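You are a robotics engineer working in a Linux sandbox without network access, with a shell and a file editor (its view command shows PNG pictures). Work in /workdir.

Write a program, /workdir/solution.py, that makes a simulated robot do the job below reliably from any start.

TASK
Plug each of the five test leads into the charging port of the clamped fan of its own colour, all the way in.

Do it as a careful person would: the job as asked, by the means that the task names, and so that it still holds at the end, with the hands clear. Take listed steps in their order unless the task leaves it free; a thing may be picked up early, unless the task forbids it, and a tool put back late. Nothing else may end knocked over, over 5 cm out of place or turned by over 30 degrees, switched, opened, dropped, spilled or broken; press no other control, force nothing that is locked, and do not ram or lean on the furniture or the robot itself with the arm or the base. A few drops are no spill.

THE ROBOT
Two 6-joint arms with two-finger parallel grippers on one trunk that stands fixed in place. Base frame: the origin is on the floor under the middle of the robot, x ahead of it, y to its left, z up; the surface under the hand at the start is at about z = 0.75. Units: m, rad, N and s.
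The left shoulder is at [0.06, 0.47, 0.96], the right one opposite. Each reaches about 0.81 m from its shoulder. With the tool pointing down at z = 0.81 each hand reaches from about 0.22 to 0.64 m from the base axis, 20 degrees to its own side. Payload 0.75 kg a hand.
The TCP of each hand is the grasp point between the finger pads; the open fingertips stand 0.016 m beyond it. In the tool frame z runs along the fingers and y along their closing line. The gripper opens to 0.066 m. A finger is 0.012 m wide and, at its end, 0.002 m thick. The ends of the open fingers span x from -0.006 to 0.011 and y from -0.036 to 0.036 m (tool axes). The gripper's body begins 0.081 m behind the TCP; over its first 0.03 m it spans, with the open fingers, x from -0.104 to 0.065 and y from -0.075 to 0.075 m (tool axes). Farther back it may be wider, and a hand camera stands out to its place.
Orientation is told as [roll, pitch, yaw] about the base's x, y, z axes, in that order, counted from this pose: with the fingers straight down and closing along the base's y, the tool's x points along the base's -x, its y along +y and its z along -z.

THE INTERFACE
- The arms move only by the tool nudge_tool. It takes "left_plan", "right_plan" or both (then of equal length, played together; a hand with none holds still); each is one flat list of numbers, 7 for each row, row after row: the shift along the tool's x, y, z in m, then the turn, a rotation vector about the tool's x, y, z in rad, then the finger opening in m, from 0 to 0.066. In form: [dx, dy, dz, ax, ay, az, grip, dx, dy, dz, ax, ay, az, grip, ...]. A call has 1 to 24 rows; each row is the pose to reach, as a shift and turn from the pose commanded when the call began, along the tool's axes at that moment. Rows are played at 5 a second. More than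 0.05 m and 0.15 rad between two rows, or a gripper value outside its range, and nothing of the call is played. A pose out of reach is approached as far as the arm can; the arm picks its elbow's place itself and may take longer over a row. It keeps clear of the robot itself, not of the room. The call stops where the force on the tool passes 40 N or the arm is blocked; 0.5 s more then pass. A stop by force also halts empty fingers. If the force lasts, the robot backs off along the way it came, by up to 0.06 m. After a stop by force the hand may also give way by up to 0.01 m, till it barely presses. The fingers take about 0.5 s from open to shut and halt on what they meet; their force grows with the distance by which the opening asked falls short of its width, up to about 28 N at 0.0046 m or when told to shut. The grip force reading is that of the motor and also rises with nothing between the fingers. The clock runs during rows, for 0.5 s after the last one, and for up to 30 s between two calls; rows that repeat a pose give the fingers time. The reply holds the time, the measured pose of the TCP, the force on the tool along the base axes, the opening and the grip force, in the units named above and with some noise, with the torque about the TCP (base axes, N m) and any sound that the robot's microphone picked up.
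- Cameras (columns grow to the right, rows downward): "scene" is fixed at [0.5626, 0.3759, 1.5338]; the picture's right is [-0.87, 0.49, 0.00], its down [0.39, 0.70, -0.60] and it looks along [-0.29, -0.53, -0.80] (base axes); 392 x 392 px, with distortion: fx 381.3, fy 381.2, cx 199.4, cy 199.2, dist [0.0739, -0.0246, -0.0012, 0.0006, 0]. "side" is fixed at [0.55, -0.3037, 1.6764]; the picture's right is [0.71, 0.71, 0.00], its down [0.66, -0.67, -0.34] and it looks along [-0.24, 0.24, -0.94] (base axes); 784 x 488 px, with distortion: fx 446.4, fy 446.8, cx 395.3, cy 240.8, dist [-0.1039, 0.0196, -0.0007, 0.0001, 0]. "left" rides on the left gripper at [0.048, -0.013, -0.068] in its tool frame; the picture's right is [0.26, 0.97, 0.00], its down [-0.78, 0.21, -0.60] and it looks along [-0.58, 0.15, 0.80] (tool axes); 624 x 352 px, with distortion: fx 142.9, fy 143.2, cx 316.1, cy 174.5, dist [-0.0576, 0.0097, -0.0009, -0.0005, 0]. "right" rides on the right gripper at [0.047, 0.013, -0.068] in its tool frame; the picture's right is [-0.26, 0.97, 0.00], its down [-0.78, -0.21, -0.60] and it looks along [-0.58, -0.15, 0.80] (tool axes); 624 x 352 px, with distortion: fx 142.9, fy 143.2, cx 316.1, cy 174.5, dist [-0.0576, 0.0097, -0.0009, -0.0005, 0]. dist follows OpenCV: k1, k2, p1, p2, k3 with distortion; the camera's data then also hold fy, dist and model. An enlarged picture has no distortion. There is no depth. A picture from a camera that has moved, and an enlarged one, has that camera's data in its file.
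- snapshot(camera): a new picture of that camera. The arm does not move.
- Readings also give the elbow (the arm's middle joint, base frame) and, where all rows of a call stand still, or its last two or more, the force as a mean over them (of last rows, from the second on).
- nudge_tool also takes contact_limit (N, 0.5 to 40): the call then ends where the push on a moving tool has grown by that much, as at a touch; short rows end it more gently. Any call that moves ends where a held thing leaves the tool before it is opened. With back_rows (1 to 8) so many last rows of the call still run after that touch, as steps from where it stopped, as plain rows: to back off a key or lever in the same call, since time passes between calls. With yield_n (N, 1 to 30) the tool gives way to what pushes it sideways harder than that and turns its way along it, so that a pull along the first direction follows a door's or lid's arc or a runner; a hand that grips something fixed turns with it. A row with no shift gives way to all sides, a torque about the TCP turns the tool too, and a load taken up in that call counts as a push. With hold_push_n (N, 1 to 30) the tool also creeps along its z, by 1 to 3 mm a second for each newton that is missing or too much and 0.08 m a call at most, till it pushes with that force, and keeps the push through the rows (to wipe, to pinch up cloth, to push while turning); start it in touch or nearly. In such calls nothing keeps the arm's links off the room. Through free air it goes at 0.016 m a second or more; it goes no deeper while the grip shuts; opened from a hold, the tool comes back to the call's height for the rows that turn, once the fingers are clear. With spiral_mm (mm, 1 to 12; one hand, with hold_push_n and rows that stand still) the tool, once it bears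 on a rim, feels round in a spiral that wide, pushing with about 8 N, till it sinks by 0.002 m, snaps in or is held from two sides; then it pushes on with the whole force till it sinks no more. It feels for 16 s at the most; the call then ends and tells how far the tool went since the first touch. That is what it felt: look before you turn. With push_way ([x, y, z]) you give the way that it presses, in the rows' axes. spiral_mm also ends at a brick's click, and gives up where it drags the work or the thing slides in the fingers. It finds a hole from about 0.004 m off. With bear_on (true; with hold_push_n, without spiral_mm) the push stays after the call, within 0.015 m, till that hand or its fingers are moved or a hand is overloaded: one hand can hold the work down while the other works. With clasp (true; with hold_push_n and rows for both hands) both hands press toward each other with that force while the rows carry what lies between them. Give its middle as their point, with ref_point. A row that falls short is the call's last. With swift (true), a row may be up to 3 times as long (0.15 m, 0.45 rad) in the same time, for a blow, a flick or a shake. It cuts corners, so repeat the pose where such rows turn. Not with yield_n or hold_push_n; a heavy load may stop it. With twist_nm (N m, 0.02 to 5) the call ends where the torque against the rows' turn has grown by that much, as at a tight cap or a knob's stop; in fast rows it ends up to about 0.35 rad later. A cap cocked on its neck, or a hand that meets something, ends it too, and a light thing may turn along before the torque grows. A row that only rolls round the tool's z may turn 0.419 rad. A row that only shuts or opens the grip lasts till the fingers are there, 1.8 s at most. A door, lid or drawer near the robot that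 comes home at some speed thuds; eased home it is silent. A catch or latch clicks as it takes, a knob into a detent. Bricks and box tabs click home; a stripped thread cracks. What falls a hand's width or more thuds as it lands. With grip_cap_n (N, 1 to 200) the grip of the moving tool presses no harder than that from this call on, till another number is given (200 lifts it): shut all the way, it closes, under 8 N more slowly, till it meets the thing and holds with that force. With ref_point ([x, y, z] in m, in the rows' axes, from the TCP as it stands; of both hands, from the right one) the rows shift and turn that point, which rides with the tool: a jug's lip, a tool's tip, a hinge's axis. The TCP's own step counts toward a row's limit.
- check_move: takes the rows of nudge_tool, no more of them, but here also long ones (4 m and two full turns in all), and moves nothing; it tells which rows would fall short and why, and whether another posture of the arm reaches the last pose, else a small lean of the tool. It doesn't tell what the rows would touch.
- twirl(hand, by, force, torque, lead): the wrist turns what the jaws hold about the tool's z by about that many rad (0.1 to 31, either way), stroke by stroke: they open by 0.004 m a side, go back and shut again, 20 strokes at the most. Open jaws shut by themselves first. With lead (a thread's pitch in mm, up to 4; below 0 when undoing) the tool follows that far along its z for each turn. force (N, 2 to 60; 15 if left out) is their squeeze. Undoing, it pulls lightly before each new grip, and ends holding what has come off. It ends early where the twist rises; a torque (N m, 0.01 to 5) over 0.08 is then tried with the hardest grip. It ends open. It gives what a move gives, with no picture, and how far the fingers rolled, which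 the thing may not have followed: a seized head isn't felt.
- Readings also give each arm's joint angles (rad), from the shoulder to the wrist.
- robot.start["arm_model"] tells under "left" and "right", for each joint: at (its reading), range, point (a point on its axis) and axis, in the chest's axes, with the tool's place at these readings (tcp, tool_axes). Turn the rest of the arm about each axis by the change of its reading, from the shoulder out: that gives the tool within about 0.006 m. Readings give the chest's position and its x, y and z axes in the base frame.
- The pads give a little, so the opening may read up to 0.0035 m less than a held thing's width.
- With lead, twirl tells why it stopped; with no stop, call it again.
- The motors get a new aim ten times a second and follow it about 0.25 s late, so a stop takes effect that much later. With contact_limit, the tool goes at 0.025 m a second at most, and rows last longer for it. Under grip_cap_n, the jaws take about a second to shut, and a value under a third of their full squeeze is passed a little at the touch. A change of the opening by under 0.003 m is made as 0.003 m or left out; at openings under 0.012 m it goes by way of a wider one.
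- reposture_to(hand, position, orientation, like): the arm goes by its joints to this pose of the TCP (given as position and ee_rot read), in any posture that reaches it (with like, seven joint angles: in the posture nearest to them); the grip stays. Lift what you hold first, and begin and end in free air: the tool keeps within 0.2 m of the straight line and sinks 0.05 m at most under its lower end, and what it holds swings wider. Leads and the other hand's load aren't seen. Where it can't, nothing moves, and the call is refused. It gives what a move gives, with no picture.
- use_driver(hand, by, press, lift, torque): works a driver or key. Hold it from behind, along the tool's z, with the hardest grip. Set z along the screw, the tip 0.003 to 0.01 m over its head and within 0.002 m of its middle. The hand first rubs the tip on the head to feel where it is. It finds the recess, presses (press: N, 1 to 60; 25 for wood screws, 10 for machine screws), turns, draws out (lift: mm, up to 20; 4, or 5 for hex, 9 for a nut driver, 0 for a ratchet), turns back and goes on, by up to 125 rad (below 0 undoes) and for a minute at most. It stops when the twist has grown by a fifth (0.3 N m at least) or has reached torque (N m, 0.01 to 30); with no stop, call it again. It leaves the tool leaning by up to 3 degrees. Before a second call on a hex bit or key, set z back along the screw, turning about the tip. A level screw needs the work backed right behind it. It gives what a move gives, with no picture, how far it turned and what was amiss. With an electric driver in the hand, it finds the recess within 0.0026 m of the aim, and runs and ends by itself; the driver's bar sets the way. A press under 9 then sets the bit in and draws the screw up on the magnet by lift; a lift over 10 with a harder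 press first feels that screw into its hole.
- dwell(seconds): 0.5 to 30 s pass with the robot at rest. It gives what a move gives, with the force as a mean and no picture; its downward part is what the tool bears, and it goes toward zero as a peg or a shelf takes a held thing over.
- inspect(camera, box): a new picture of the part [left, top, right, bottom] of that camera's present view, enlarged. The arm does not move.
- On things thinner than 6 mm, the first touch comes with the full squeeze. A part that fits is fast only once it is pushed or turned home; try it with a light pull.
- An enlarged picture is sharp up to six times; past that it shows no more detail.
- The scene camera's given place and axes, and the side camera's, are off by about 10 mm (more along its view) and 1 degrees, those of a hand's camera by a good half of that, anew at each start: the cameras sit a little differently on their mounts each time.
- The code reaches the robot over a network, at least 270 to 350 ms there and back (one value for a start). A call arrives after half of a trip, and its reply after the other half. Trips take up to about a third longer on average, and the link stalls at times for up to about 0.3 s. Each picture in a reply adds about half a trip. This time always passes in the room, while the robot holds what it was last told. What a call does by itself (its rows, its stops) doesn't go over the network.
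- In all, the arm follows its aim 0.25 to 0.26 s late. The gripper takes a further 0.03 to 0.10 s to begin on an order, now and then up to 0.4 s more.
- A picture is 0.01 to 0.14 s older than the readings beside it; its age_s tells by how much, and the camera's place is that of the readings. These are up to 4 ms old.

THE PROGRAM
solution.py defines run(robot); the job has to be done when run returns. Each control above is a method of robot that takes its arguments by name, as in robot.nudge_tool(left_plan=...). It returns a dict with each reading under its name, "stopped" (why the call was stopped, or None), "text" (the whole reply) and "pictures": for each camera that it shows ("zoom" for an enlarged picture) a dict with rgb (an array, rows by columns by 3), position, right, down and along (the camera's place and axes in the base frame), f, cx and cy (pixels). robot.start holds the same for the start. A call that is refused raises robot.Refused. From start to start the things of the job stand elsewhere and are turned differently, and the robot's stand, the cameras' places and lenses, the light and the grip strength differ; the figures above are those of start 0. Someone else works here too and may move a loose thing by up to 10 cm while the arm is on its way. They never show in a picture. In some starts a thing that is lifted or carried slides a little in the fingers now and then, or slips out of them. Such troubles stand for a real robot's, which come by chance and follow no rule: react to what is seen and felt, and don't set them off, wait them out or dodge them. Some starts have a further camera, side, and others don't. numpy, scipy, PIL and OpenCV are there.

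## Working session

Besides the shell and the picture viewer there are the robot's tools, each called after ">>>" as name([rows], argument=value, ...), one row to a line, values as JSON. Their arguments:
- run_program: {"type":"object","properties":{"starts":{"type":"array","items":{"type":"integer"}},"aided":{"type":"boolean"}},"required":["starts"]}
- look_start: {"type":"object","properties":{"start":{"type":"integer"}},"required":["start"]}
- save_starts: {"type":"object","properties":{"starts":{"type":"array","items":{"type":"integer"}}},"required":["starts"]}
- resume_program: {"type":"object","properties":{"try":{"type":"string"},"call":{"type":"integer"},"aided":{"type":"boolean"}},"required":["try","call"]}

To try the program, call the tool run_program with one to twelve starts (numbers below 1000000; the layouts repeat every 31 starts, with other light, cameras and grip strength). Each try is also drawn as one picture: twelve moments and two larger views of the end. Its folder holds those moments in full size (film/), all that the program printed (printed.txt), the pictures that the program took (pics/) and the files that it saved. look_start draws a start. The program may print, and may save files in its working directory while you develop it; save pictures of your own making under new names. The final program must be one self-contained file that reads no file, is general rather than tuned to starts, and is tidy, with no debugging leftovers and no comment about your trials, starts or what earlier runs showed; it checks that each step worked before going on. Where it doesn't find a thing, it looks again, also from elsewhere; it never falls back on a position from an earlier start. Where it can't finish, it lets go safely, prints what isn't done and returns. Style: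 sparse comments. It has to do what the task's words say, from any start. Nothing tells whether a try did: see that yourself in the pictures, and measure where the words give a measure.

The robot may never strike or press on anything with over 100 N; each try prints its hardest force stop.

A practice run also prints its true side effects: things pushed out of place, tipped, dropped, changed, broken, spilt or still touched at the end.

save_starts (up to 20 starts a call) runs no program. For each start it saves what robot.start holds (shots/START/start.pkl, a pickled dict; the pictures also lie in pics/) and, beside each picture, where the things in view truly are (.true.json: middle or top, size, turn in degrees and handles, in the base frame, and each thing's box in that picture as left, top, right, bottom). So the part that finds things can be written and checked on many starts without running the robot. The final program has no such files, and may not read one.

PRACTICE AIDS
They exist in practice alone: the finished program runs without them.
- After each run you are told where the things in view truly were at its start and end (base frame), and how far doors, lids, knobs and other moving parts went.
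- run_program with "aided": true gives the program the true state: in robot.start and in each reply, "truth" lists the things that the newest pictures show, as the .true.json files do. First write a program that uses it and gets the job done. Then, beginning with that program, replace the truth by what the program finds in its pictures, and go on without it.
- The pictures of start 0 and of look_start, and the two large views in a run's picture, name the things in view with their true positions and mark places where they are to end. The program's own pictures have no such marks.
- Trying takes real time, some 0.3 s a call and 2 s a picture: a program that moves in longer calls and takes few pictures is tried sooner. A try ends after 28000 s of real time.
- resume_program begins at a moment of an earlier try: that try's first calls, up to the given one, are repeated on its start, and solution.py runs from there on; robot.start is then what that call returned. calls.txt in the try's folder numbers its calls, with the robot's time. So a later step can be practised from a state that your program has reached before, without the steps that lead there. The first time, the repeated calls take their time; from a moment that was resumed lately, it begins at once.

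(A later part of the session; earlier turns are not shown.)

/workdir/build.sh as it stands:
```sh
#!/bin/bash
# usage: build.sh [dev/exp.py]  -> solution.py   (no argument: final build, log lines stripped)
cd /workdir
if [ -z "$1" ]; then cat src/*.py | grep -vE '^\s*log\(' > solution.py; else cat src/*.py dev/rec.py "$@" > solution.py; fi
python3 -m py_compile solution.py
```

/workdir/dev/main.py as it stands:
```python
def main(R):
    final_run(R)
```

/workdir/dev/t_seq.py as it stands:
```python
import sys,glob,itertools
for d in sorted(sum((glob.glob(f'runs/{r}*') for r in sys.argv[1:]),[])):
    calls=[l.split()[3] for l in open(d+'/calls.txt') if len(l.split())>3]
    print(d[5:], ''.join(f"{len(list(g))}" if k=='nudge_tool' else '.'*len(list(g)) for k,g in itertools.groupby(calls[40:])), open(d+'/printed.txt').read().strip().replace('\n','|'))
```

>>> run_program(starts=[500,501,502,503,504,505,506,507,508,509,510,511], aided=false)

```text
start 500: the program ran to its end; ended at 501 s after 323 calls; force stops 0; side effects: none; picture: runs/056_start500/film.png
truly, at the start (base frame, m): black test lead middle [0.401, 0.178, 0.753]; black plug middle [0.397, 0.153, 0.754], turned -87.0 degrees; pink test lead middle [0.409, 0.112, 0.753]; pink plug middle [0.419, 0.093, 0.754], turned -94.0 degrees; white test lead middle [0.411, 0.025, 0.753]; white plug middle [0.43, 0.0, 0.754], turned -95.0 degrees; blue test lead middle [0.415, -0.078, 0.753]; blue plug middle [0.444, -0.113, 0.754], turned -95.0 degrees; yellow test lead middle [0.412, -0.147, 0.753]; yellow plug middle [0.434, -0.167, 0.754], turned -84.0 degrees
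truly, at the end (base frame, m): black test lead middle [0.421, 0.134, 0.79]; black plug middle [0.441, 0.08, 0.817], turned -90.0 degrees; pink test lead middle [0.43, 0.153, 0.781]; pink plug middle [0.441, 0.16, 0.817], turned -90.0 degrees; white test lead middle [0.419, -0.026, 0.785]; white plug middle [0.441, -0.08, 0.817], turned -90.0 degrees; blue test lead middle [0.419, -0.105, 0.784]; blue plug middle [0.441, -0.16, 0.817], turned -90.0 degrees; yellow test lead middle [0.442, -0.058, 0.772]; yellow plug middle [0.441, 0.0, 0.817], turned -90.0 degrees
All five leads are plugged in.

start 501: the program ran to its end; ended at 616 s after 386 calls; force stops 0; side effects: none; picture: runs/056_start501/film.png
truly, at the start (base frame, m): black test lead middle [0.398, 0.222, 0.753]; black plug middle [0.384, 0.189, 0.754], turned -91.0 degrees; pink test lead middle [0.4, 0.162, 0.753]; pink plug middle [0.386, 0.141, 0.754], turned -95.0 degrees; white test lead middle [0.398, 0.066, 0.753]; white plug middle [0.385, 0.033, 0.754], turned -94.0 degrees; blue test lead middle [0.401, -0.006, 0.753]; blue plug middle [0.394, -0.029, 0.754], turned -90.0 degrees; yellow test lead middle [0.412, -0.113, 0.753]; yellow plug middle [0.434, -0.142, 0.754], turned -83.0 degrees
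truly, at the end (base frame, m): black test lead middle [0.421, 0.185, 0.792]; black plug middle [0.44, 0.13, 0.818], turned -89.0 degrees; pink test lead middle [0.43, 0.2, 0.784]; pink plug middle [0.441, 0.21, 0.817], turned -90.0 degrees; white test lead middle [0.42, 0.025, 0.787]; white plug middle [0.441, -0.03, 0.817], turned -90.0 degrees; blue test lead middle [0.421, -0.056, 0.789]; blue plug middle [0.441, -0.11, 0.817], turned -90.0 degrees; yellow test lead middle [0.442, -0.008, 0.772]; yellow plug middle [0.441, 0.05, 0.817], turned -90.0 degrees
yellow lead: the plug sits badly in the fingers
All five leads are plugged in.

start 502: the program ran to its end; ended at 532 s after 340 calls; force stops 0; side effects: none; picture: runs/056_start502/film.png
truly, at the start (base frame, m): black test lead middle [0.356, 0.219, 0.753]; black plug middle [0.366, 0.188, 0.754], turned -91.0 degrees; pink test lead middle [0.351, 0.161, 0.753]; pink plug middle [0.342, 0.137, 0.754], turned -97.0 degrees; white test lead middle [0.348, 0.082, 0.753]; white plug middle [0.325, 0.061, 0.754], turned -94.0 degrees; blue test lead middle [0.368, -0.033, 0.753]; blue plug middle [0.4, -0.062, 0.754], turned -85.0 degrees; yellow test lead middle [0.347, -0.107, 0.753]; yellow plug middle [0.331, -0.142, 0.754], turned -83.0 degrees
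truly, at the end (base frame, m): black test lead middle [0.37, 0.183, 0.788]; black plug middle [0.391, 0.13, 0.817], turned -90.0 degrees; pink test lead middle [0.38, 0.201, 0.784]; pink plug middle [0.391, 0.21, 0.817], turned -90.0 degrees; white test lead middle [0.372, 0.027, 0.791]; white plug middle [0.391, -0.03, 0.817], turned -90.0 degrees; blue test lead middle [0.369, -0.054, 0.787]; blue plug middle [0.391, -0.11, 0.817], turned -90.0 degrees; yellow test lead middle [0.39, -0.01, 0.776]; yellow plug middle [0.391, 0.05, 0.817], turned -90.0 degrees
All five leads are plugged in.

start 503: the program ran to its end; ended at 507 s after 326 calls; force stops 0; side effects: none; picture: runs/056_start503/film.png
truly, at the start (base frame, m): black test lead middle [0.297, 0.117, 0.753]; black plug middle [0.276, 0.078, 0.754], turned -93.0 degrees; pink test lead middle [0.31, 0.045, 0.753]; pink plug middle [0.329, 0.021, 0.754], turned -89.0 degrees; white test lead middle [0.313, -0.02, 0.753]; white plug middle [0.333, -0.037, 0.754], turned -89.0 degrees; blue test lead middle [0.302, -0.112, 0.753]; blue plug middle [0.302, -0.139, 0.754], turned -92.0 degrees; yellow test lead middle [0.317, -0.229, 0.753]; yellow plug middle [0.345, -0.27, 0.754], turned -86.0 degrees
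truly, at the end (base frame, m): black test lead middle [0.32, 0.088, 0.789]; black plug middle [0.341, 0.03, 0.817], turned -90.0 degrees; pink test lead middle [0.329, 0.102, 0.779]; pink plug middle [0.341, 0.11, 0.817], turned -90.0 degrees; white test lead middle [0.319, -0.076, 0.785]; white plug middle [0.341, -0.13, 0.817], turned -90.0 degrees; blue test lead middle [0.321, -0.157, 0.789]; blue plug middle [0.341, -0.21, 0.817], turned -90.0 degrees; yellow test lead middle [0.341, -0.109, 0.773]; yellow plug middle [0.341, -0.05, 0.817], turned -90.0 degrees
All five leads are plugged in.

start 504: the program ran to its end; ended at 484 s after 320 calls; force stops 0; side effects: none; picture: runs/056_start504/film.png
truly, at the start (base frame, m): black test lead middle [0.352, 0.166, 0.753]; black plug middle [0.353, 0.131, 0.754], turned -89.0 degrees; pink test lead middle [0.347, 0.106, 0.753]; pink plug middle [0.323, 0.088, 0.754], turned -83.0 degrees; white test lead middle [0.348, 0.011, 0.753]; white plug middle [0.335, -0.017, 0.754], turned -82.0 degrees; blue test lead middle [0.346, -0.066, 0.753]; blue plug middle [0.322, -0.093, 0.754], turned -83.0 degrees; yellow test lead middle [0.354, -0.15, 0.753]; yellow plug middle [0.361, -0.179, 0.754], turned -88.0 degrees
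truly, at the end (base frame, m): black test lead middle [0.371, 0.133, 0.788]; black plug middle [0.391, 0.08, 0.817], turned -90.0 degrees; pink test lead middle [0.383, 0.15, 0.783]; pink plug middle [0.391, 0.16, 0.817], turned -90.0 degrees; white test lead middle [0.371, -0.025, 0.788]; white plug middle [0.391, -0.08, 0.817], turned -90.0 degrees; blue test lead middle [0.371, -0.101, 0.791]; blue plug middle [0.391, -0.16, 0.817], turned -90.0 degrees; yellow test lead middle [0.389, -0.06, 0.773]; yellow plug middle [0.391, 0.0, 0.817], turned -90.0 degrees
All five leads are plugged in.

start 505: the program ran to its end; ended at 495 s after 324 calls; force stops 0; side effects: none; picture: runs/056_start505/film.png
truly, at the start (base frame, m): black test lead middle [0.363, 0.166, 0.753]; black plug middle [0.389, 0.138, 0.754], turned -89.0 degrees; pink test lead middle [0.361, 0.097, 0.753]; pink plug middle [0.38, 0.069, 0.754], turned -94.0 degrees; white test lead middle [0.353, 0.021, 0.753]; white plug middle [0.355, -0.005, 0.754], turned -93.0 degrees; blue test lead middle [0.368, -0.045, 0.753]; blue plug middle [0.391, -0.062, 0.754], turned -91.0 degrees; yellow test lead middle [0.367, -0.122, 0.753]; yellow plug middle [0.391, -0.142, 0.754], turned -96.0 degrees
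truly, at the end (base frame, m): black test lead middle [0.369, 0.135, 0.785]; black plug middle [0.391, 0.08, 0.817], turned -90.0 degrees; pink test lead middle [0.379, 0.153, 0.78]; pink plug middle [0.391, 0.16, 0.817], turned -90.0 degrees; white test lead middle [0.37, -0.028, 0.787]; white plug middle [0.391, -0.08, 0.817], turned -91.0 degrees; blue test lead middle [0.369, -0.105, 0.786]; blue plug middle [0.391, -0.16, 0.817], turned -90.0 degrees; yellow test lead middle [0.394, -0.057, 0.772]; yellow plug middle [0.391, 0.0, 0.817], turned -91.0 degrees
All five leads are plugged in.

start 506: the program ran to its end; ended at 498 s after 321 calls; force stops 0; side effects: none; picture: runs/056_start506/film.png
truly, at the start (base frame, m): black test lead middle [0.356, 0.212, 0.753]; black plug middle [0.365, 0.172, 0.754], turned -95.0 degrees; pink test lead middle [0.346, 0.152, 0.753]; pink plug middle [0.32, 0.129, 0.754], turned -87.0 degrees; white test lead middle [0.366, 0.051, 0.753]; white plug middle [0.396, 0.023, 0.754], turned -86.0 degrees; blue test lead middle [0.364, -0.034, 0.753]; blue plug middle [0.389, -0.069, 0.754], turned -90.0 degrees; yellow test lead middle [0.349, -0.089, 0.753]; yellow plug middle [0.34, -0.117, 0.754], turned -95.0 degrees
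truly, at the end (base frame, m): black test lead middle [0.37, 0.183, 0.787]; black plug middle [0.391, 0.13, 0.817], turned -90.0 degrees; pink test lead middle [0.383, 0.2, 0.783]; pink plug middle [0.391, 0.21, 0.817], turned -90.0 degrees; white test lead middle [0.369, 0.025, 0.785]; white plug middle [0.391, -0.03, 0.817], turned -90.0 degrees; blue test lead middle [0.37, -0.056, 0.786]; blue plug middle [0.391, -0.11, 0.817], turned -90.0 degrees; yellow test lead middle [0.389, -0.01, 0.774]; yellow plug middle [0.391, 0.05, 0.817], turned -90.0 degrees
All five leads are plugged in.

start 507: the program ran to its end; ended at 517 s after 319 calls; force stops 0; side effects: none; picture: runs/056_start507/film.png
truly, at the start (base frame, m): black test lead middle [0.35, 0.174, 0.753]; black plug middle [0.344, 0.145, 0.754], turned -88.0 degrees; pink test lead middle [0.347, 0.093, 0.753]; pink plug middle [0.327, 0.064, 0.754], turned -86.0 degrees; white test lead middle [0.352, 0.017, 0.753]; white plug middle [0.352, -0.015, 0.754], turned -95.0 degrees; blue test lead middle [0.357, -0.07, 0.753]; blue plug middle [0.37, -0.103, 0.754], turned -95.0 degrees; yellow test lead middle [0.354, -0.132, 0.753]; yellow plug middle [0.355, -0.148, 0.754], turned -85.0 degrees
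truly, at the end (base frame, m): black test lead middle [0.371, 0.134, 0.789]; black plug middle [0.391, 0.08, 0.817], turned -90.0 degrees; pink test lead middle [0.382, 0.15, 0.783]; pink plug middle [0.391, 0.16, 0.817], turned -90.0 degrees; white test lead middle [0.371, -0.028, 0.788]; white plug middle [0.391, -0.08, 0.817], turned -90.0 degrees; blue test lead middle [0.37, -0.107, 0.788]; blue plug middle [0.391, -0.16, 0.817], turned -90.0 degrees; yellow test lead middle [0.391, -0.059, 0.774]; yellow plug middle [0.391, 0.0, 0.817], turned -90.0 degrees
All five leads are plugged in.

start 508: the program ran to its end; ended at 497 s after 324 calls; force stops 0; side effects: none; picture: runs/056_start508/film.png
truly, at the start (base frame, m): black test lead middle [0.456, 0.129, 0.753]; black plug middle [0.465, 0.106, 0.754], turned -89.0 degrees; pink test lead middle [0.452, 0.051, 0.753]; pink plug middle [0.45, 0.031, 0.754], turned -84.0 degrees; white test lead middle [0.447, -0.047, 0.753]; white plug middle [0.43, -0.085, 0.754], turned -88.0 degrees; blue test lead middle [0.461, -0.121, 0.753]; blue plug middle [0.482, -0.145, 0.754], turned -85.0 degrees; yellow test lead middle [0.447, -0.203, 0.753]; yellow plug middle [0.429, -0.235, 0.754], turned -82.0 degrees
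truly, at the end (base frame, m): black test lead middle [0.47, 0.083, 0.789]; black plug middle [0.491, 0.03, 0.817], turned -90.0 degrees; pink test lead middle [0.479, 0.1, 0.784]; pink plug middle [0.491, 0.11, 0.817], turned -90.0 degrees; white test lead middle [0.472, -0.073, 0.792]; white plug middle [0.491, -0.13, 0.817], turned -90.0 degrees; blue test lead middle [0.47, -0.155, 0.789]; blue plug middle [0.491, -0.21, 0.817], turned -91.0 degrees; yellow test lead middle [0.49, -0.11, 0.778]; yellow plug middle [0.491, -0.05, 0.817], turned -90.0 degrees
All five leads are plugged in.

start 509: the program ran to its end; ended at 483 s after 322 calls; force stops 0; side effects: none; picture: runs/056_start509/film.png
truly, at the start (base frame, m): black test lead middle [0.408, 0.235, 0.753]; black plug middle [0.421, 0.211, 0.754], turned -94.0 degrees; pink test lead middle [0.4, 0.156, 0.753]; pink plug middle [0.389, 0.132, 0.754], turned -94.0 degrees; white test lead middle [0.4, 0.061, 0.753]; white plug middle [0.393, 0.029, 0.754], turned -90.0 degrees; blue test lead middle [0.415, 0.0, 0.753]; blue plug middle [0.438, -0.016, 0.754], turned -95.0 degrees; yellow test lead middle [0.4, -0.101, 0.753]; yellow plug middle [0.396, -0.133, 0.754], turned -88.0 degrees
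truly, at the end (base frame, m): black test lead middle [0.42, 0.183, 0.789]; black plug middle [0.441, 0.13, 0.817], turned -90.0 degrees; pink test lead middle [0.43, 0.2, 0.785]; pink plug middle [0.441, 0.21, 0.817], turned -90.0 degrees; white test lead middle [0.421, 0.024, 0.789]; white plug middle [0.441, -0.03, 0.817], turned -90.0 degrees; blue test lead middle [0.419, -0.056, 0.786]; blue plug middle [0.441, -0.11, 0.817], turned -90.0 degrees; yellow test lead middle [0.44, -0.009, 0.775]; yellow plug middle [0.441, 0.05, 0.817], turned -90.0 degrees
All five leads are plugged in.

start 510: the program ran to its end; ended at 468 s after 309 calls; force stops 0; side effects: none; picture: runs/056_start510/film.png
truly, at the start (base frame, m): black test lead middle [0.301, 0.111, 0.753]; black plug middle [0.294, 0.07, 0.754], turned -91.0 degrees; pink test lead middle [0.298, 0.046, 0.753]; pink plug middle [0.286, 0.019, 0.754], turned -86.0 degrees; white test lead middle [0.307, -0.052, 0.753]; white plug middle [0.32, -0.091, 0.754], turned -92.0 degrees; blue test lead middle [0.305, -0.109, 0.753]; blue plug middle [0.311, -0.131, 0.754], turned -90.0 degrees; yellow test lead middle [0.3, -0.22, 0.753]; yellow plug middle [0.286, -0.268, 0.754], turned -88.0 degrees
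truly, at the end (base frame, m): black test lead middle [0.321, 0.084, 0.789]; black plug middle [0.341, 0.03, 0.817], turned -90.0 degrees; pink test lead middle [0.33, 0.099, 0.784]; pink plug middle [0.341, 0.11, 0.817], turned -90.0 degrees; white test lead middle [0.321, -0.077, 0.789]; white plug middle [0.341, -0.13, 0.817], turned -90.0 degrees; blue test lead middle [0.321, -0.158, 0.79]; blue plug middle [0.341, -0.21, 0.817], turned -90.0 degrees; yellow test lead middle [0.34, -0.11, 0.777]; yellow plug middle [0.341, -0.05, 0.817], turned -90.0 degrees
All five leads are plugged in.

start 511: the program ran to its end; ended at 534 s after 336 calls; force stops 0; side effects: none; picture: runs/056_start511/film.png
truly, at the start (base frame, m): black test lead middle [0.398, 0.125, 0.753]; black plug middle [0.385, 0.093, 0.754], turned -92.0 degrees; pink test lead middle [0.402, 0.064, 0.753]; pink plug middle [0.393, 0.044, 0.754], turned -96.0 degrees; white test lead middle [0.405, -0.026, 0.753]; white plug middle [0.411, -0.05, 0.754], turned -92.0 degrees; blue test lead middle [0.401, -0.095, 0.753]; blue plug middle [0.388, -0.114, 0.754], turned -95.0 degrees; yellow test lead middle [0.397, -0.194, 0.753]; yellow plug middle [0.381, -0.226, 0.754], turned -92.0 degrees
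truly, at the end (base frame, m): black test lead middle [0.421, 0.085, 0.79]; black plug middle [0.441, 0.03, 0.817], turned -90.0 degrees; pink test lead middle [0.429, 0.1, 0.784]; pink plug middle [0.441, 0.11, 0.817], turned -90.0 degrees; white test lead middle [0.421, -0.078, 0.789]; white plug middle [0.441, -0.13, 0.817], turned -90.0 degrees; blue test lead middle [0.421, -0.155, 0.791]; blue plug middle [0.441, -0.21, 0.817], turned -90.0 degrees; yellow test lead middle [0.44, -0.11, 0.776]; yellow plug middle [0.441, -0.05, 0.817], turned -90.0 degrees
All five leads are plugged in.
```

```bash
cd /workdir && python3 dev/t_seq.py 056_; cat dev/t_mont.py; ls runs/056_start501/pics | grep png | tail -30 | tr '\n' ' '
```

```text
056_start500 1.2...2.2.2.2.2.2.9.9.2.2.9.1.19.2.2.8.1.20.3.8.9.2.2.8.1.20.2.2.8.2.23.3.2.8.2.22.2.2.2.3.2.1 All five leads are plugged in.
056_start501 .2.2...2.2.2.2.2.2.8.9.2.2.8.1.21.2.2.8.1.22.3.1.9.9.2.2.8.1.22.2.2.8.1.21.3.2.8.2.11.2.2.15.2.18.23.2.2.2.3.2.1 yellow lead: the plug sits badly in the fingers|All five leads are plugged in.
056_start502 1.2...2.2.2.2.1.2.8.9.2.2.8.1.15.21.2.2.9.1.20.3.1.9.9.2.2.8.1.21.2.2.8.1.20.3.2.9.2.22.2.2.2.3.2.1 All five leads are plugged in.
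056_start503 1.2.2...2.2.2.2.2.2.2....2.2.2.2.2.2.2.9.1.20.2.2.9.1.21.2.9.9.3.2.8.1.19.2.2.10.2.20.3.2.8.2.19.2.2.2.2.3.1 All five leads are plugged in.
056_start504 2.2...2.2.2.2.2.2.8.9.2.2.8.1.20.2.2.8.1.21.3.8.9.2.2.8.1.21.2.2.8.1.21.3.2.8.2.20.2.2.2.3.2.1 All five leads are plugged in.
056_start505 .2...2.2.2.2.2.2.8.9.2.2.9.1.21.2.2.8.1.22.3.8.9.2.2.8.1.20.2.2.8.2.23.3.2.8.2.21.2.2.2.3.2.1 All five leads are plugged in.
056_start506 1.2..2.2.2.2.1.2.8.9.2.2.9.1.21.2.2.8.1.20.3.8.9.2.2.9.1.20.2.2.8.1.22.3.2.8.2.22.2.2.2.3.2.1 All five leads are plugged in.
056_start507 .2...2.2.2.2.2.2.8.9.2.2.9.1.20.2.2.8.1.22.3.8.9.2.2.8.1.20.2.2.8.1.20.3.2.8.2.21.2.2.2.3.2.1 All five leads are plugged in.
056_start508 2.2...2.2.2.2.2.2.8.9.2.2.10.1.21.2.2.8.1.22.2.8.9.3.2.8.1.20.2.2.9.1.21.3.2.8.2.20.2.2.2.3.2.1 All five leads are plugged in.
056_start509 2.2..2.2.2.2.1.2.8.9.2.2.8.1.19.2.2.8.1.23.3.8.9.2.2.2.8.1.21.2.2.8.1.20.3.2.8.2.21.2.2.2.3.2.1 All five leads are plugged in.
056_start510 2.2....2.2.2.2.2.2.2.2.3.3.2.8.1.21.2.2.8.1.20.3.8.9.2.2.8.1.20.2.2.8.1.20.3.2.8.2.18.2.2.2.2.3.1 All five leads are plugged in.
056_start511 1.2...2.2.2.2.2.2.8.9.2.2.9.1.20.2.2.8.1.21.3.8.12.3.2.9.1.12.20.2.2.8.1.19.3.2.8.2.21.2.2.2.3.2.1 All five leads are plugged in.
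import glob,sys
from PIL import Image, ImageDraw
run,a,b,c=sys.argv[1],int(sys.argv[2]),int(sys.argv[3]),int(sys.argv[4])
fs=sorted(glob.glob(f'/workdir/runs/{run}/pics/*zoom*.png'),key=lambda f:int(f.split('/')[-1].split('_')[0]))
fs=[f for f in fs if a<=int(f.split('/')[-1].split('_')[0])<=b]
w=1872//c; h=w*352//624
W=Image.new('RGB',(w*c,h*((len(fs)+c-1)//c)))
for i,f in enumerate(fs):
    im=Image.open(f).convert('RGB').resize((w,h)); ImageDraw.Draw(im).text((3,3),f.split('/')[-1].split('_')[0],fill=(255,255,0)); W.paste(im,(i%c*w,i//c*h))
W.save('/workdir/v/m.png'); print(W.size)
201_zoom.png 203_zoom.png 214_zoom.png 225_zoom.png 228_zoom.png 231_zoom.png 241_zoom.png 243_zoom.png 268_zoom.png 272_zoom.png 275_zoom.png 284_zoom.png 287_zoom.png 310_zoom.png 314_zoom.png 318_zoom.png 327_zoom.png 331_zoom.png 343_zoom.png 347_zoom.png 350_zoom.png 367_zoom.png 370_zoom.png 390_zoom.png 416_zoom.png 419_zoom.png 422_zoom.png 425_zoom.png 429_zoom.png 432_zoom.png 
```

View /workdir/runs/056_start501/film.png

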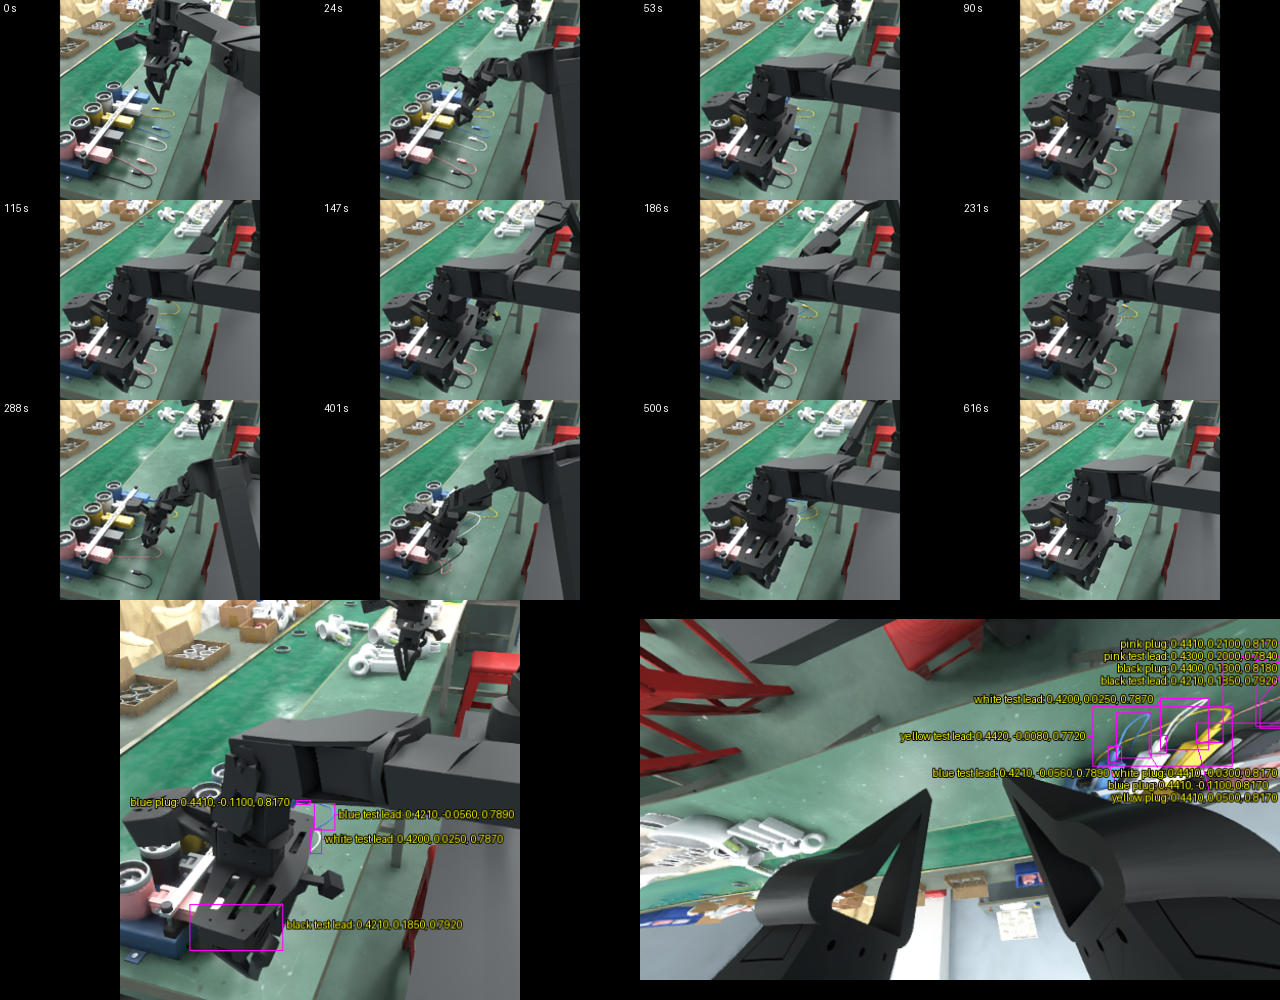

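```bash
cd /workdir && python3 dev/t_mont.py 056_start501 268 440 4
```

```text
(1872, 1584)
```

View /workdir/v/m.png

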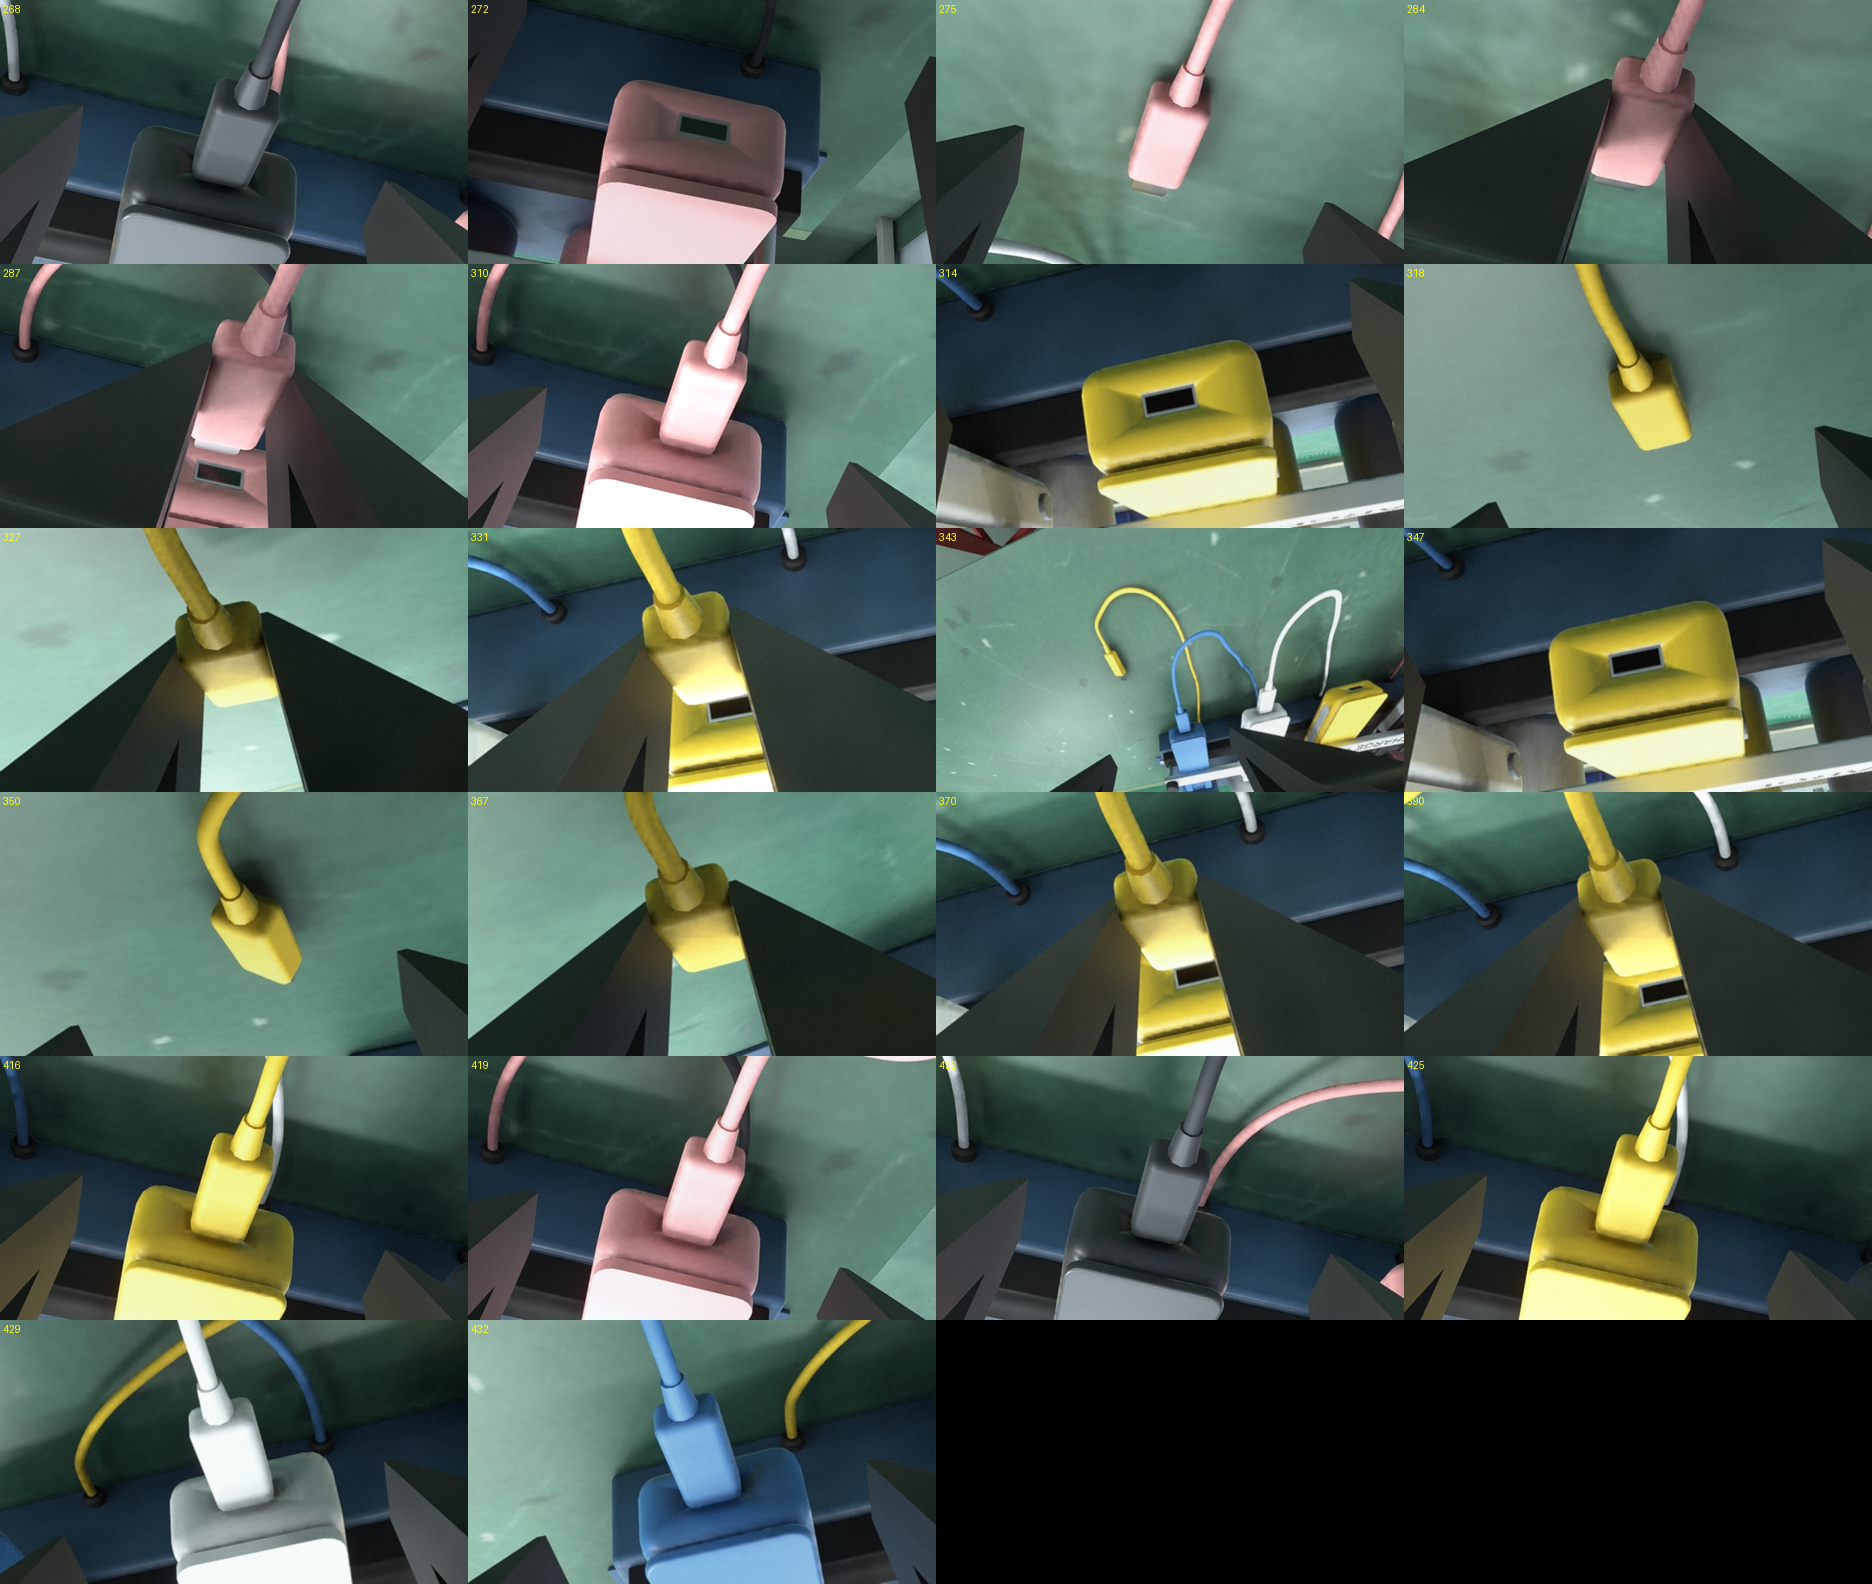

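```bash
cd /workdir && ./build.sh dev/main.py; cat dev/t_home.py
```

```text
import pickle,glob,collections,sys,re
C=collections.Counter()
for d in sorted(sum((glob.glob(f'runs/{r}_start*') for r in sys.argv[1:]),[])):
    L=pickle.load(open(d+'/log.pkl','rb'))
    col=None; prev=None
    for l in open(d+'/full.txt'):
        if 'TAKE' in l: col=l.split()[2]
        m=re.match(r'\[(\d+)\]\s+(\d+\.\d) (\[[^]]*\]).*heard: snap',l)
        if m:
            n=int(m[1]); t=[t for t in L[n]['r'].get('truth') or [] if t['name']==col+' plug']
            s=f"{m[2]} {m[3]} {t and (t[0]['centre'][0],t[0]['tilt'],t[0]['yaw'])}"
            if prev and prev[0]==n-1: print(d[5:],col,prev[1],'->',s)
            prev=(n,s)
    T={}
    for e in L:
        for t in e['r'].get('truth') or []: T[t['name']]=t
    for n,t in T.items():
        if n.endswith('plug'): C[(round(t['centre'][0]*1000)%50,t['tilt'],t['yaw'])]+=1
print(sorted(C.items()))
```

>>> run_program(starts=[501,563,594,540,548,553,539,579], aided=true)

```text
start 501: the program ran to its end; ended at 524 s after 330 calls; force stops 0; side effects: none; picture: runs/057_start501/film.png
truly, at the start (base frame, m): black test lead middle [0.398, 0.222, 0.753]; black plug middle [0.384, 0.189, 0.754], turned -91.0 degrees; pink test lead middle [0.4, 0.162, 0.753]; pink plug middle [0.386, 0.141, 0.754], turned -95.0 degrees; white test lead middle [0.398, 0.066, 0.753]; white plug middle [0.385, 0.033, 0.754], turned -94.0 degrees; blue test lead middle [0.401, -0.006, 0.753]; blue plug middle [0.394, -0.029, 0.754], turned -90.0 degrees; yellow test lead middle [0.412, -0.113, 0.753]; yellow plug middle [0.434, -0.142, 0.754], turned -83.0 degrees
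truly, at the end (base frame, m): black test lead middle [0.421, 0.185, 0.791]; black plug middle [0.441, 0.13, 0.817], turned -90.0 degrees; pink test lead middle [0.43, 0.2, 0.785]; pink plug middle [0.441, 0.21, 0.817], turned -90.0 degrees; white test lead middle [0.42, 0.025, 0.787]; white plug middle [0.441, -0.03, 0.817], turned -90.0 degrees; blue test lead middle [0.421, -0.056, 0.79]; blue plug middle [0.441, -0.11, 0.817], turned -90.0 degrees; yellow test lead middle [0.441, -0.008, 0.773]; yellow plug middle [0.441, 0.05, 0.817], turned -90.0 degrees
All five leads are plugged in.

start 563: the program ran to its end; ended at 974 s after 608 calls; force stops 0; side effects: none; picture: runs/057_start563/film.png
truly, at the start (base frame, m): black test lead middle [0.398, 0.222, 0.753]; black plug middle [0.384, 0.189, 0.754], turned -91.0 degrees; pink test lead middle [0.4, 0.162, 0.753]; pink plug middle [0.386, 0.141, 0.754], turned -95.0 degrees; white test lead middle [0.398, 0.066, 0.753]; white plug middle [0.385, 0.033, 0.754], turned -94.0 degrees; blue test lead middle [0.401, -0.006, 0.753]; blue plug middle [0.394, -0.029, 0.754], turned -90.0 degrees; yellow test lead middle [0.412, -0.113, 0.753]; yellow plug middle [0.434, -0.142, 0.754], turned -83.0 degrees
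truly, at the end (base frame, m): black test lead middle [0.421, 0.185, 0.79]; black plug middle [0.441, 0.13, 0.817], turned -90.0 degrees; pink test lead middle [0.429, 0.199, 0.784]; pink plug middle [0.441, 0.21, 0.817], turned -90.0 degrees; white test lead middle [0.42, 0.025, 0.787]; white plug middle [0.441, -0.03, 0.817], turned -90.0 degrees; blue test lead middle [0.421, -0.057, 0.787]; blue plug middle [0.441, -0.11, 0.817], turned -90.0 degrees; yellow test lead middle [0.403, -0.11, 0.754]; yellow plug middle [0.396, -0.163, 0.757], turned -79.0 degrees
yellow lead: the plug sits badly in the fingers
yellow lead: the plug sits badly in the fingers
yellow lead: the hand was stopped
yellow lead: the hand was stopped
yellow lead: the plug sits badly in the fingers
yellow lead: the fingers did not close on the plug
yellow lead: the hand was stopped
yellow lead: the hand was stopped
yellow lead: the hand was stopped
Not plugged in: yellow

start 594: the program ran to its end; ended at 510 s after 330 calls; force stops 0; side effects: none; picture: runs/057_start594/film.png
truly, at the start (base frame, m): black test lead middle [0.398, 0.222, 0.753]; black plug middle [0.384, 0.189, 0.754], turned -91.0 degrees; pink test lead middle [0.4, 0.162, 0.753]; pink plug middle [0.386, 0.141, 0.754], turned -95.0 degrees; white test lead middle [0.398, 0.066, 0.753]; white plug middle [0.385, 0.033, 0.754], turned -94.0 degrees; blue test lead middle [0.401, -0.006, 0.753]; blue plug middle [0.394, -0.029, 0.754], turned -90.0 degrees; yellow test lead middle [0.412, -0.113, 0.753]; yellow plug middle [0.434, -0.142, 0.754], turned -83.0 degrees
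truly, at the end (base frame, m): black test lead middle [0.421, 0.185, 0.792]; black plug middle [0.44, 0.13, 0.818], turned -89.0 degrees; pink test lead middle [0.43, 0.2, 0.784]; pink plug middle [0.441, 0.21, 0.817], turned -90.0 degrees; white test lead middle [0.42, 0.024, 0.787]; white plug middle [0.441, -0.03, 0.817], turned -90.0 degrees; blue test lead middle [0.421, -0.056, 0.79]; blue plug middle [0.441, -0.11, 0.817], turned -90.0 degrees; yellow test lead middle [0.442, -0.008, 0.772]; yellow plug middle [0.441, 0.05, 0.817], turned -90.0 degrees
All five leads are plugged in.

start 540: the program ran to its end; ended at 550 s after 338 calls; force stops 0; side effects: none; picture: runs/057_start540/film.png
truly, at the start (base frame, m): black test lead middle [0.408, 0.235, 0.753]; black plug middle [0.421, 0.211, 0.754], turned -94.0 degrees; pink test lead middle [0.4, 0.156, 0.753]; pink plug middle [0.389, 0.132, 0.754], turned -94.0 degrees; white test lead middle [0.4, 0.061, 0.753]; white plug middle [0.393, 0.029, 0.754], turned -90.0 degrees; blue test lead middle [0.415, 0.0, 0.753]; blue plug middle [0.438, -0.016, 0.754], turned -95.0 degrees; yellow test lead middle [0.4, -0.101, 0.753]; yellow plug middle [0.396, -0.133, 0.754], turned -88.0 degrees
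truly, at the end (base frame, m): black test lead middle [0.42, 0.183, 0.788]; black plug middle [0.441, 0.13, 0.817], turned -90.0 degrees; pink test lead middle [0.43, 0.2, 0.784]; pink plug middle [0.441, 0.21, 0.817], turned -90.0 degrees; white test lead middle [0.421, 0.024, 0.789]; white plug middle [0.441, -0.03, 0.817], turned -90.0 degrees; blue test lead middle [0.419, -0.056, 0.786]; blue plug middle [0.441, -0.11, 0.817], turned -90.0 degrees; yellow test lead middle [0.44, -0.01, 0.775]; yellow plug middle [0.441, 0.05, 0.817], turned -90.0 degrees
All five leads are plugged in.

start 548: the program ran to its end; ended at 486 s after 316 calls; force stops 0; side effects: none; picture: runs/057_start548/film.png
truly, at the start (base frame, m): black test lead middle [0.411, 0.232, 0.753]; black plug middle [0.429, 0.211, 0.754], turned -89.0 degrees; pink test lead middle [0.401, 0.152, 0.753]; pink plug middle [0.398, 0.129, 0.754], turned -89.0 degrees; white test lead middle [0.398, 0.055, 0.753]; white plug middle [0.384, 0.018, 0.754], turned -90.0 degrees; blue test lead middle [0.412, -0.029, 0.753]; blue plug middle [0.434, -0.067, 0.754], turned -95.0 degrees; yellow test lead middle [0.402, -0.106, 0.753]; yellow plug middle [0.401, -0.148, 0.754], turned -97.0 degrees
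truly, at the end (base frame, m): black test lead middle [0.42, 0.184, 0.788]; black plug middle [0.441, 0.13, 0.817], turned -90.0 degrees; pink test lead middle [0.43, 0.201, 0.783]; pink plug middle [0.441, 0.21, 0.817], turned -90.0 degrees; white test lead middle [0.421, 0.025, 0.788]; white plug middle [0.441, -0.03, 0.817], turned -90.0 degrees; blue test lead middle [0.419, -0.056, 0.786]; blue plug middle [0.441, -0.11, 0.817], turned -90.0 degrees; yellow test lead middle [0.439, -0.01, 0.774]; yellow plug middle [0.441, 0.05, 0.817], turned -90.0 degrees
All five leads are plugged in.

start 553: the program ran to its end; ended at 504 s after 322 calls; force stops 0; side effects: none; picture: runs/057_start553/film.png
truly, at the start (base frame, m): black test lead middle [0.416, 0.236, 0.753]; black plug middle [0.441, 0.218, 0.754], turned -87.0 degrees; pink test lead middle [0.398, 0.161, 0.753]; pink plug middle [0.377, 0.139, 0.754], turned -95.0 degrees; white test lead middle [0.411, 0.057, 0.753]; white plug middle [0.433, 0.034, 0.754], turned -82.0 degrees; blue test lead middle [0.407, -0.007, 0.753]; blue plug middle [0.419, -0.034, 0.754], turned -98.0 degrees; yellow test lead middle [0.407, -0.088, 0.753]; yellow plug middle [0.418, -0.108, 0.754], turned -88.0 degrees
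truly, at the end (base frame, m): black test lead middle [0.419, 0.185, 0.787]; black plug middle [0.441, 0.13, 0.817], turned -90.0 degrees; pink test lead middle [0.431, 0.2, 0.783]; pink plug middle [0.441, 0.21, 0.817], turned -90.0 degrees; white test lead middle [0.419, 0.024, 0.785]; white plug middle [0.441, -0.03, 0.817], turned -90.0 degrees; blue test lead middle [0.42, -0.057, 0.787]; blue plug middle [0.441, -0.11, 0.817], turned -90.0 degrees; yellow test lead middle [0.441, -0.009, 0.773]; yellow plug middle [0.441, 0.05, 0.817], turned -90.0 degrees
All five leads are plugged in.

start 539: the program ran to its end; ended at 489 s after 323 calls; force stops 0; side effects: none; picture: runs/057_start539/film.png
truly, at the start (base frame, m): black test lead middle [0.456, 0.13, 0.753]; black plug middle [0.465, 0.106, 0.754], turned -89.0 degrees; pink test lead middle [0.452, 0.051, 0.753]; pink plug middle [0.45, 0.031, 0.754], turned -84.0 degrees; white test lead middle [0.448, -0.047, 0.753]; white plug middle [0.43, -0.085, 0.754], turned -88.0 degrees; blue test lead middle [0.461, -0.121, 0.753]; blue plug middle [0.482, -0.145, 0.754], turned -85.0 degrees; yellow test lead middle [0.447, -0.203, 0.753]; yellow plug middle [0.429, -0.235, 0.754], turned -82.0 degrees
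truly, at the end (base frame, m): black test lead middle [0.47, 0.083, 0.789]; black plug middle [0.491, 0.03, 0.817], turned -90.0 degrees; pink test lead middle [0.48, 0.101, 0.784]; pink plug middle [0.491, 0.11, 0.817], turned -90.0 degrees; white test lead middle [0.472, -0.073, 0.792]; white plug middle [0.491, -0.13, 0.817], turned -90.0 degrees; blue test lead middle [0.47, -0.155, 0.788]; blue plug middle [0.491, -0.21, 0.817], turned -90.0 degrees; yellow test lead middle [0.49, -0.11, 0.777]; yellow plug middle [0.491, -0.05, 0.817], turned -90.0 degrees
All five leads are plugged in.

start 579: the program ran to its end; ended at 489 s after 321 calls; force stops 0; side effects: none; picture: runs/057_start579/film.png
truly, at the start (base frame, m): black test lead middle [0.411, 0.232, 0.753]; black plug middle [0.429, 0.211, 0.754], turned -89.0 degrees; pink test lead middle [0.401, 0.152, 0.753]; pink plug middle [0.398, 0.129, 0.754], turned -89.0 degrees; white test lead middle [0.398, 0.055, 0.753]; white plug middle [0.384, 0.018, 0.754], turned -90.0 degrees; blue test lead middle [0.412, -0.029, 0.753]; blue plug middle [0.434, -0.067, 0.754], turned -95.0 degrees; yellow test lead middle [0.402, -0.106, 0.753]; yellow plug middle [0.401, -0.148, 0.754], turned -97.0 degrees
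truly, at the end (base frame, m): black test lead middle [0.42, 0.184, 0.788]; black plug middle [0.441, 0.13, 0.817], turned -90.0 degrees; pink test lead middle [0.43, 0.2, 0.784]; pink plug middle [0.441, 0.21, 0.817], turned -90.0 degrees; white test lead middle [0.421, 0.025, 0.788]; white plug middle [0.441, -0.03, 0.817], turned -90.0 degrees; blue test lead middle [0.419, -0.056, 0.786]; blue plug middle [0.441, -0.11, 0.817], turned -90.0 degrees; yellow test lead middle [0.44, -0.009, 0.773]; yellow plug middle [0.441, 0.05, 0.816], turned -90.0 degrees
All five leads are plugged in.
```

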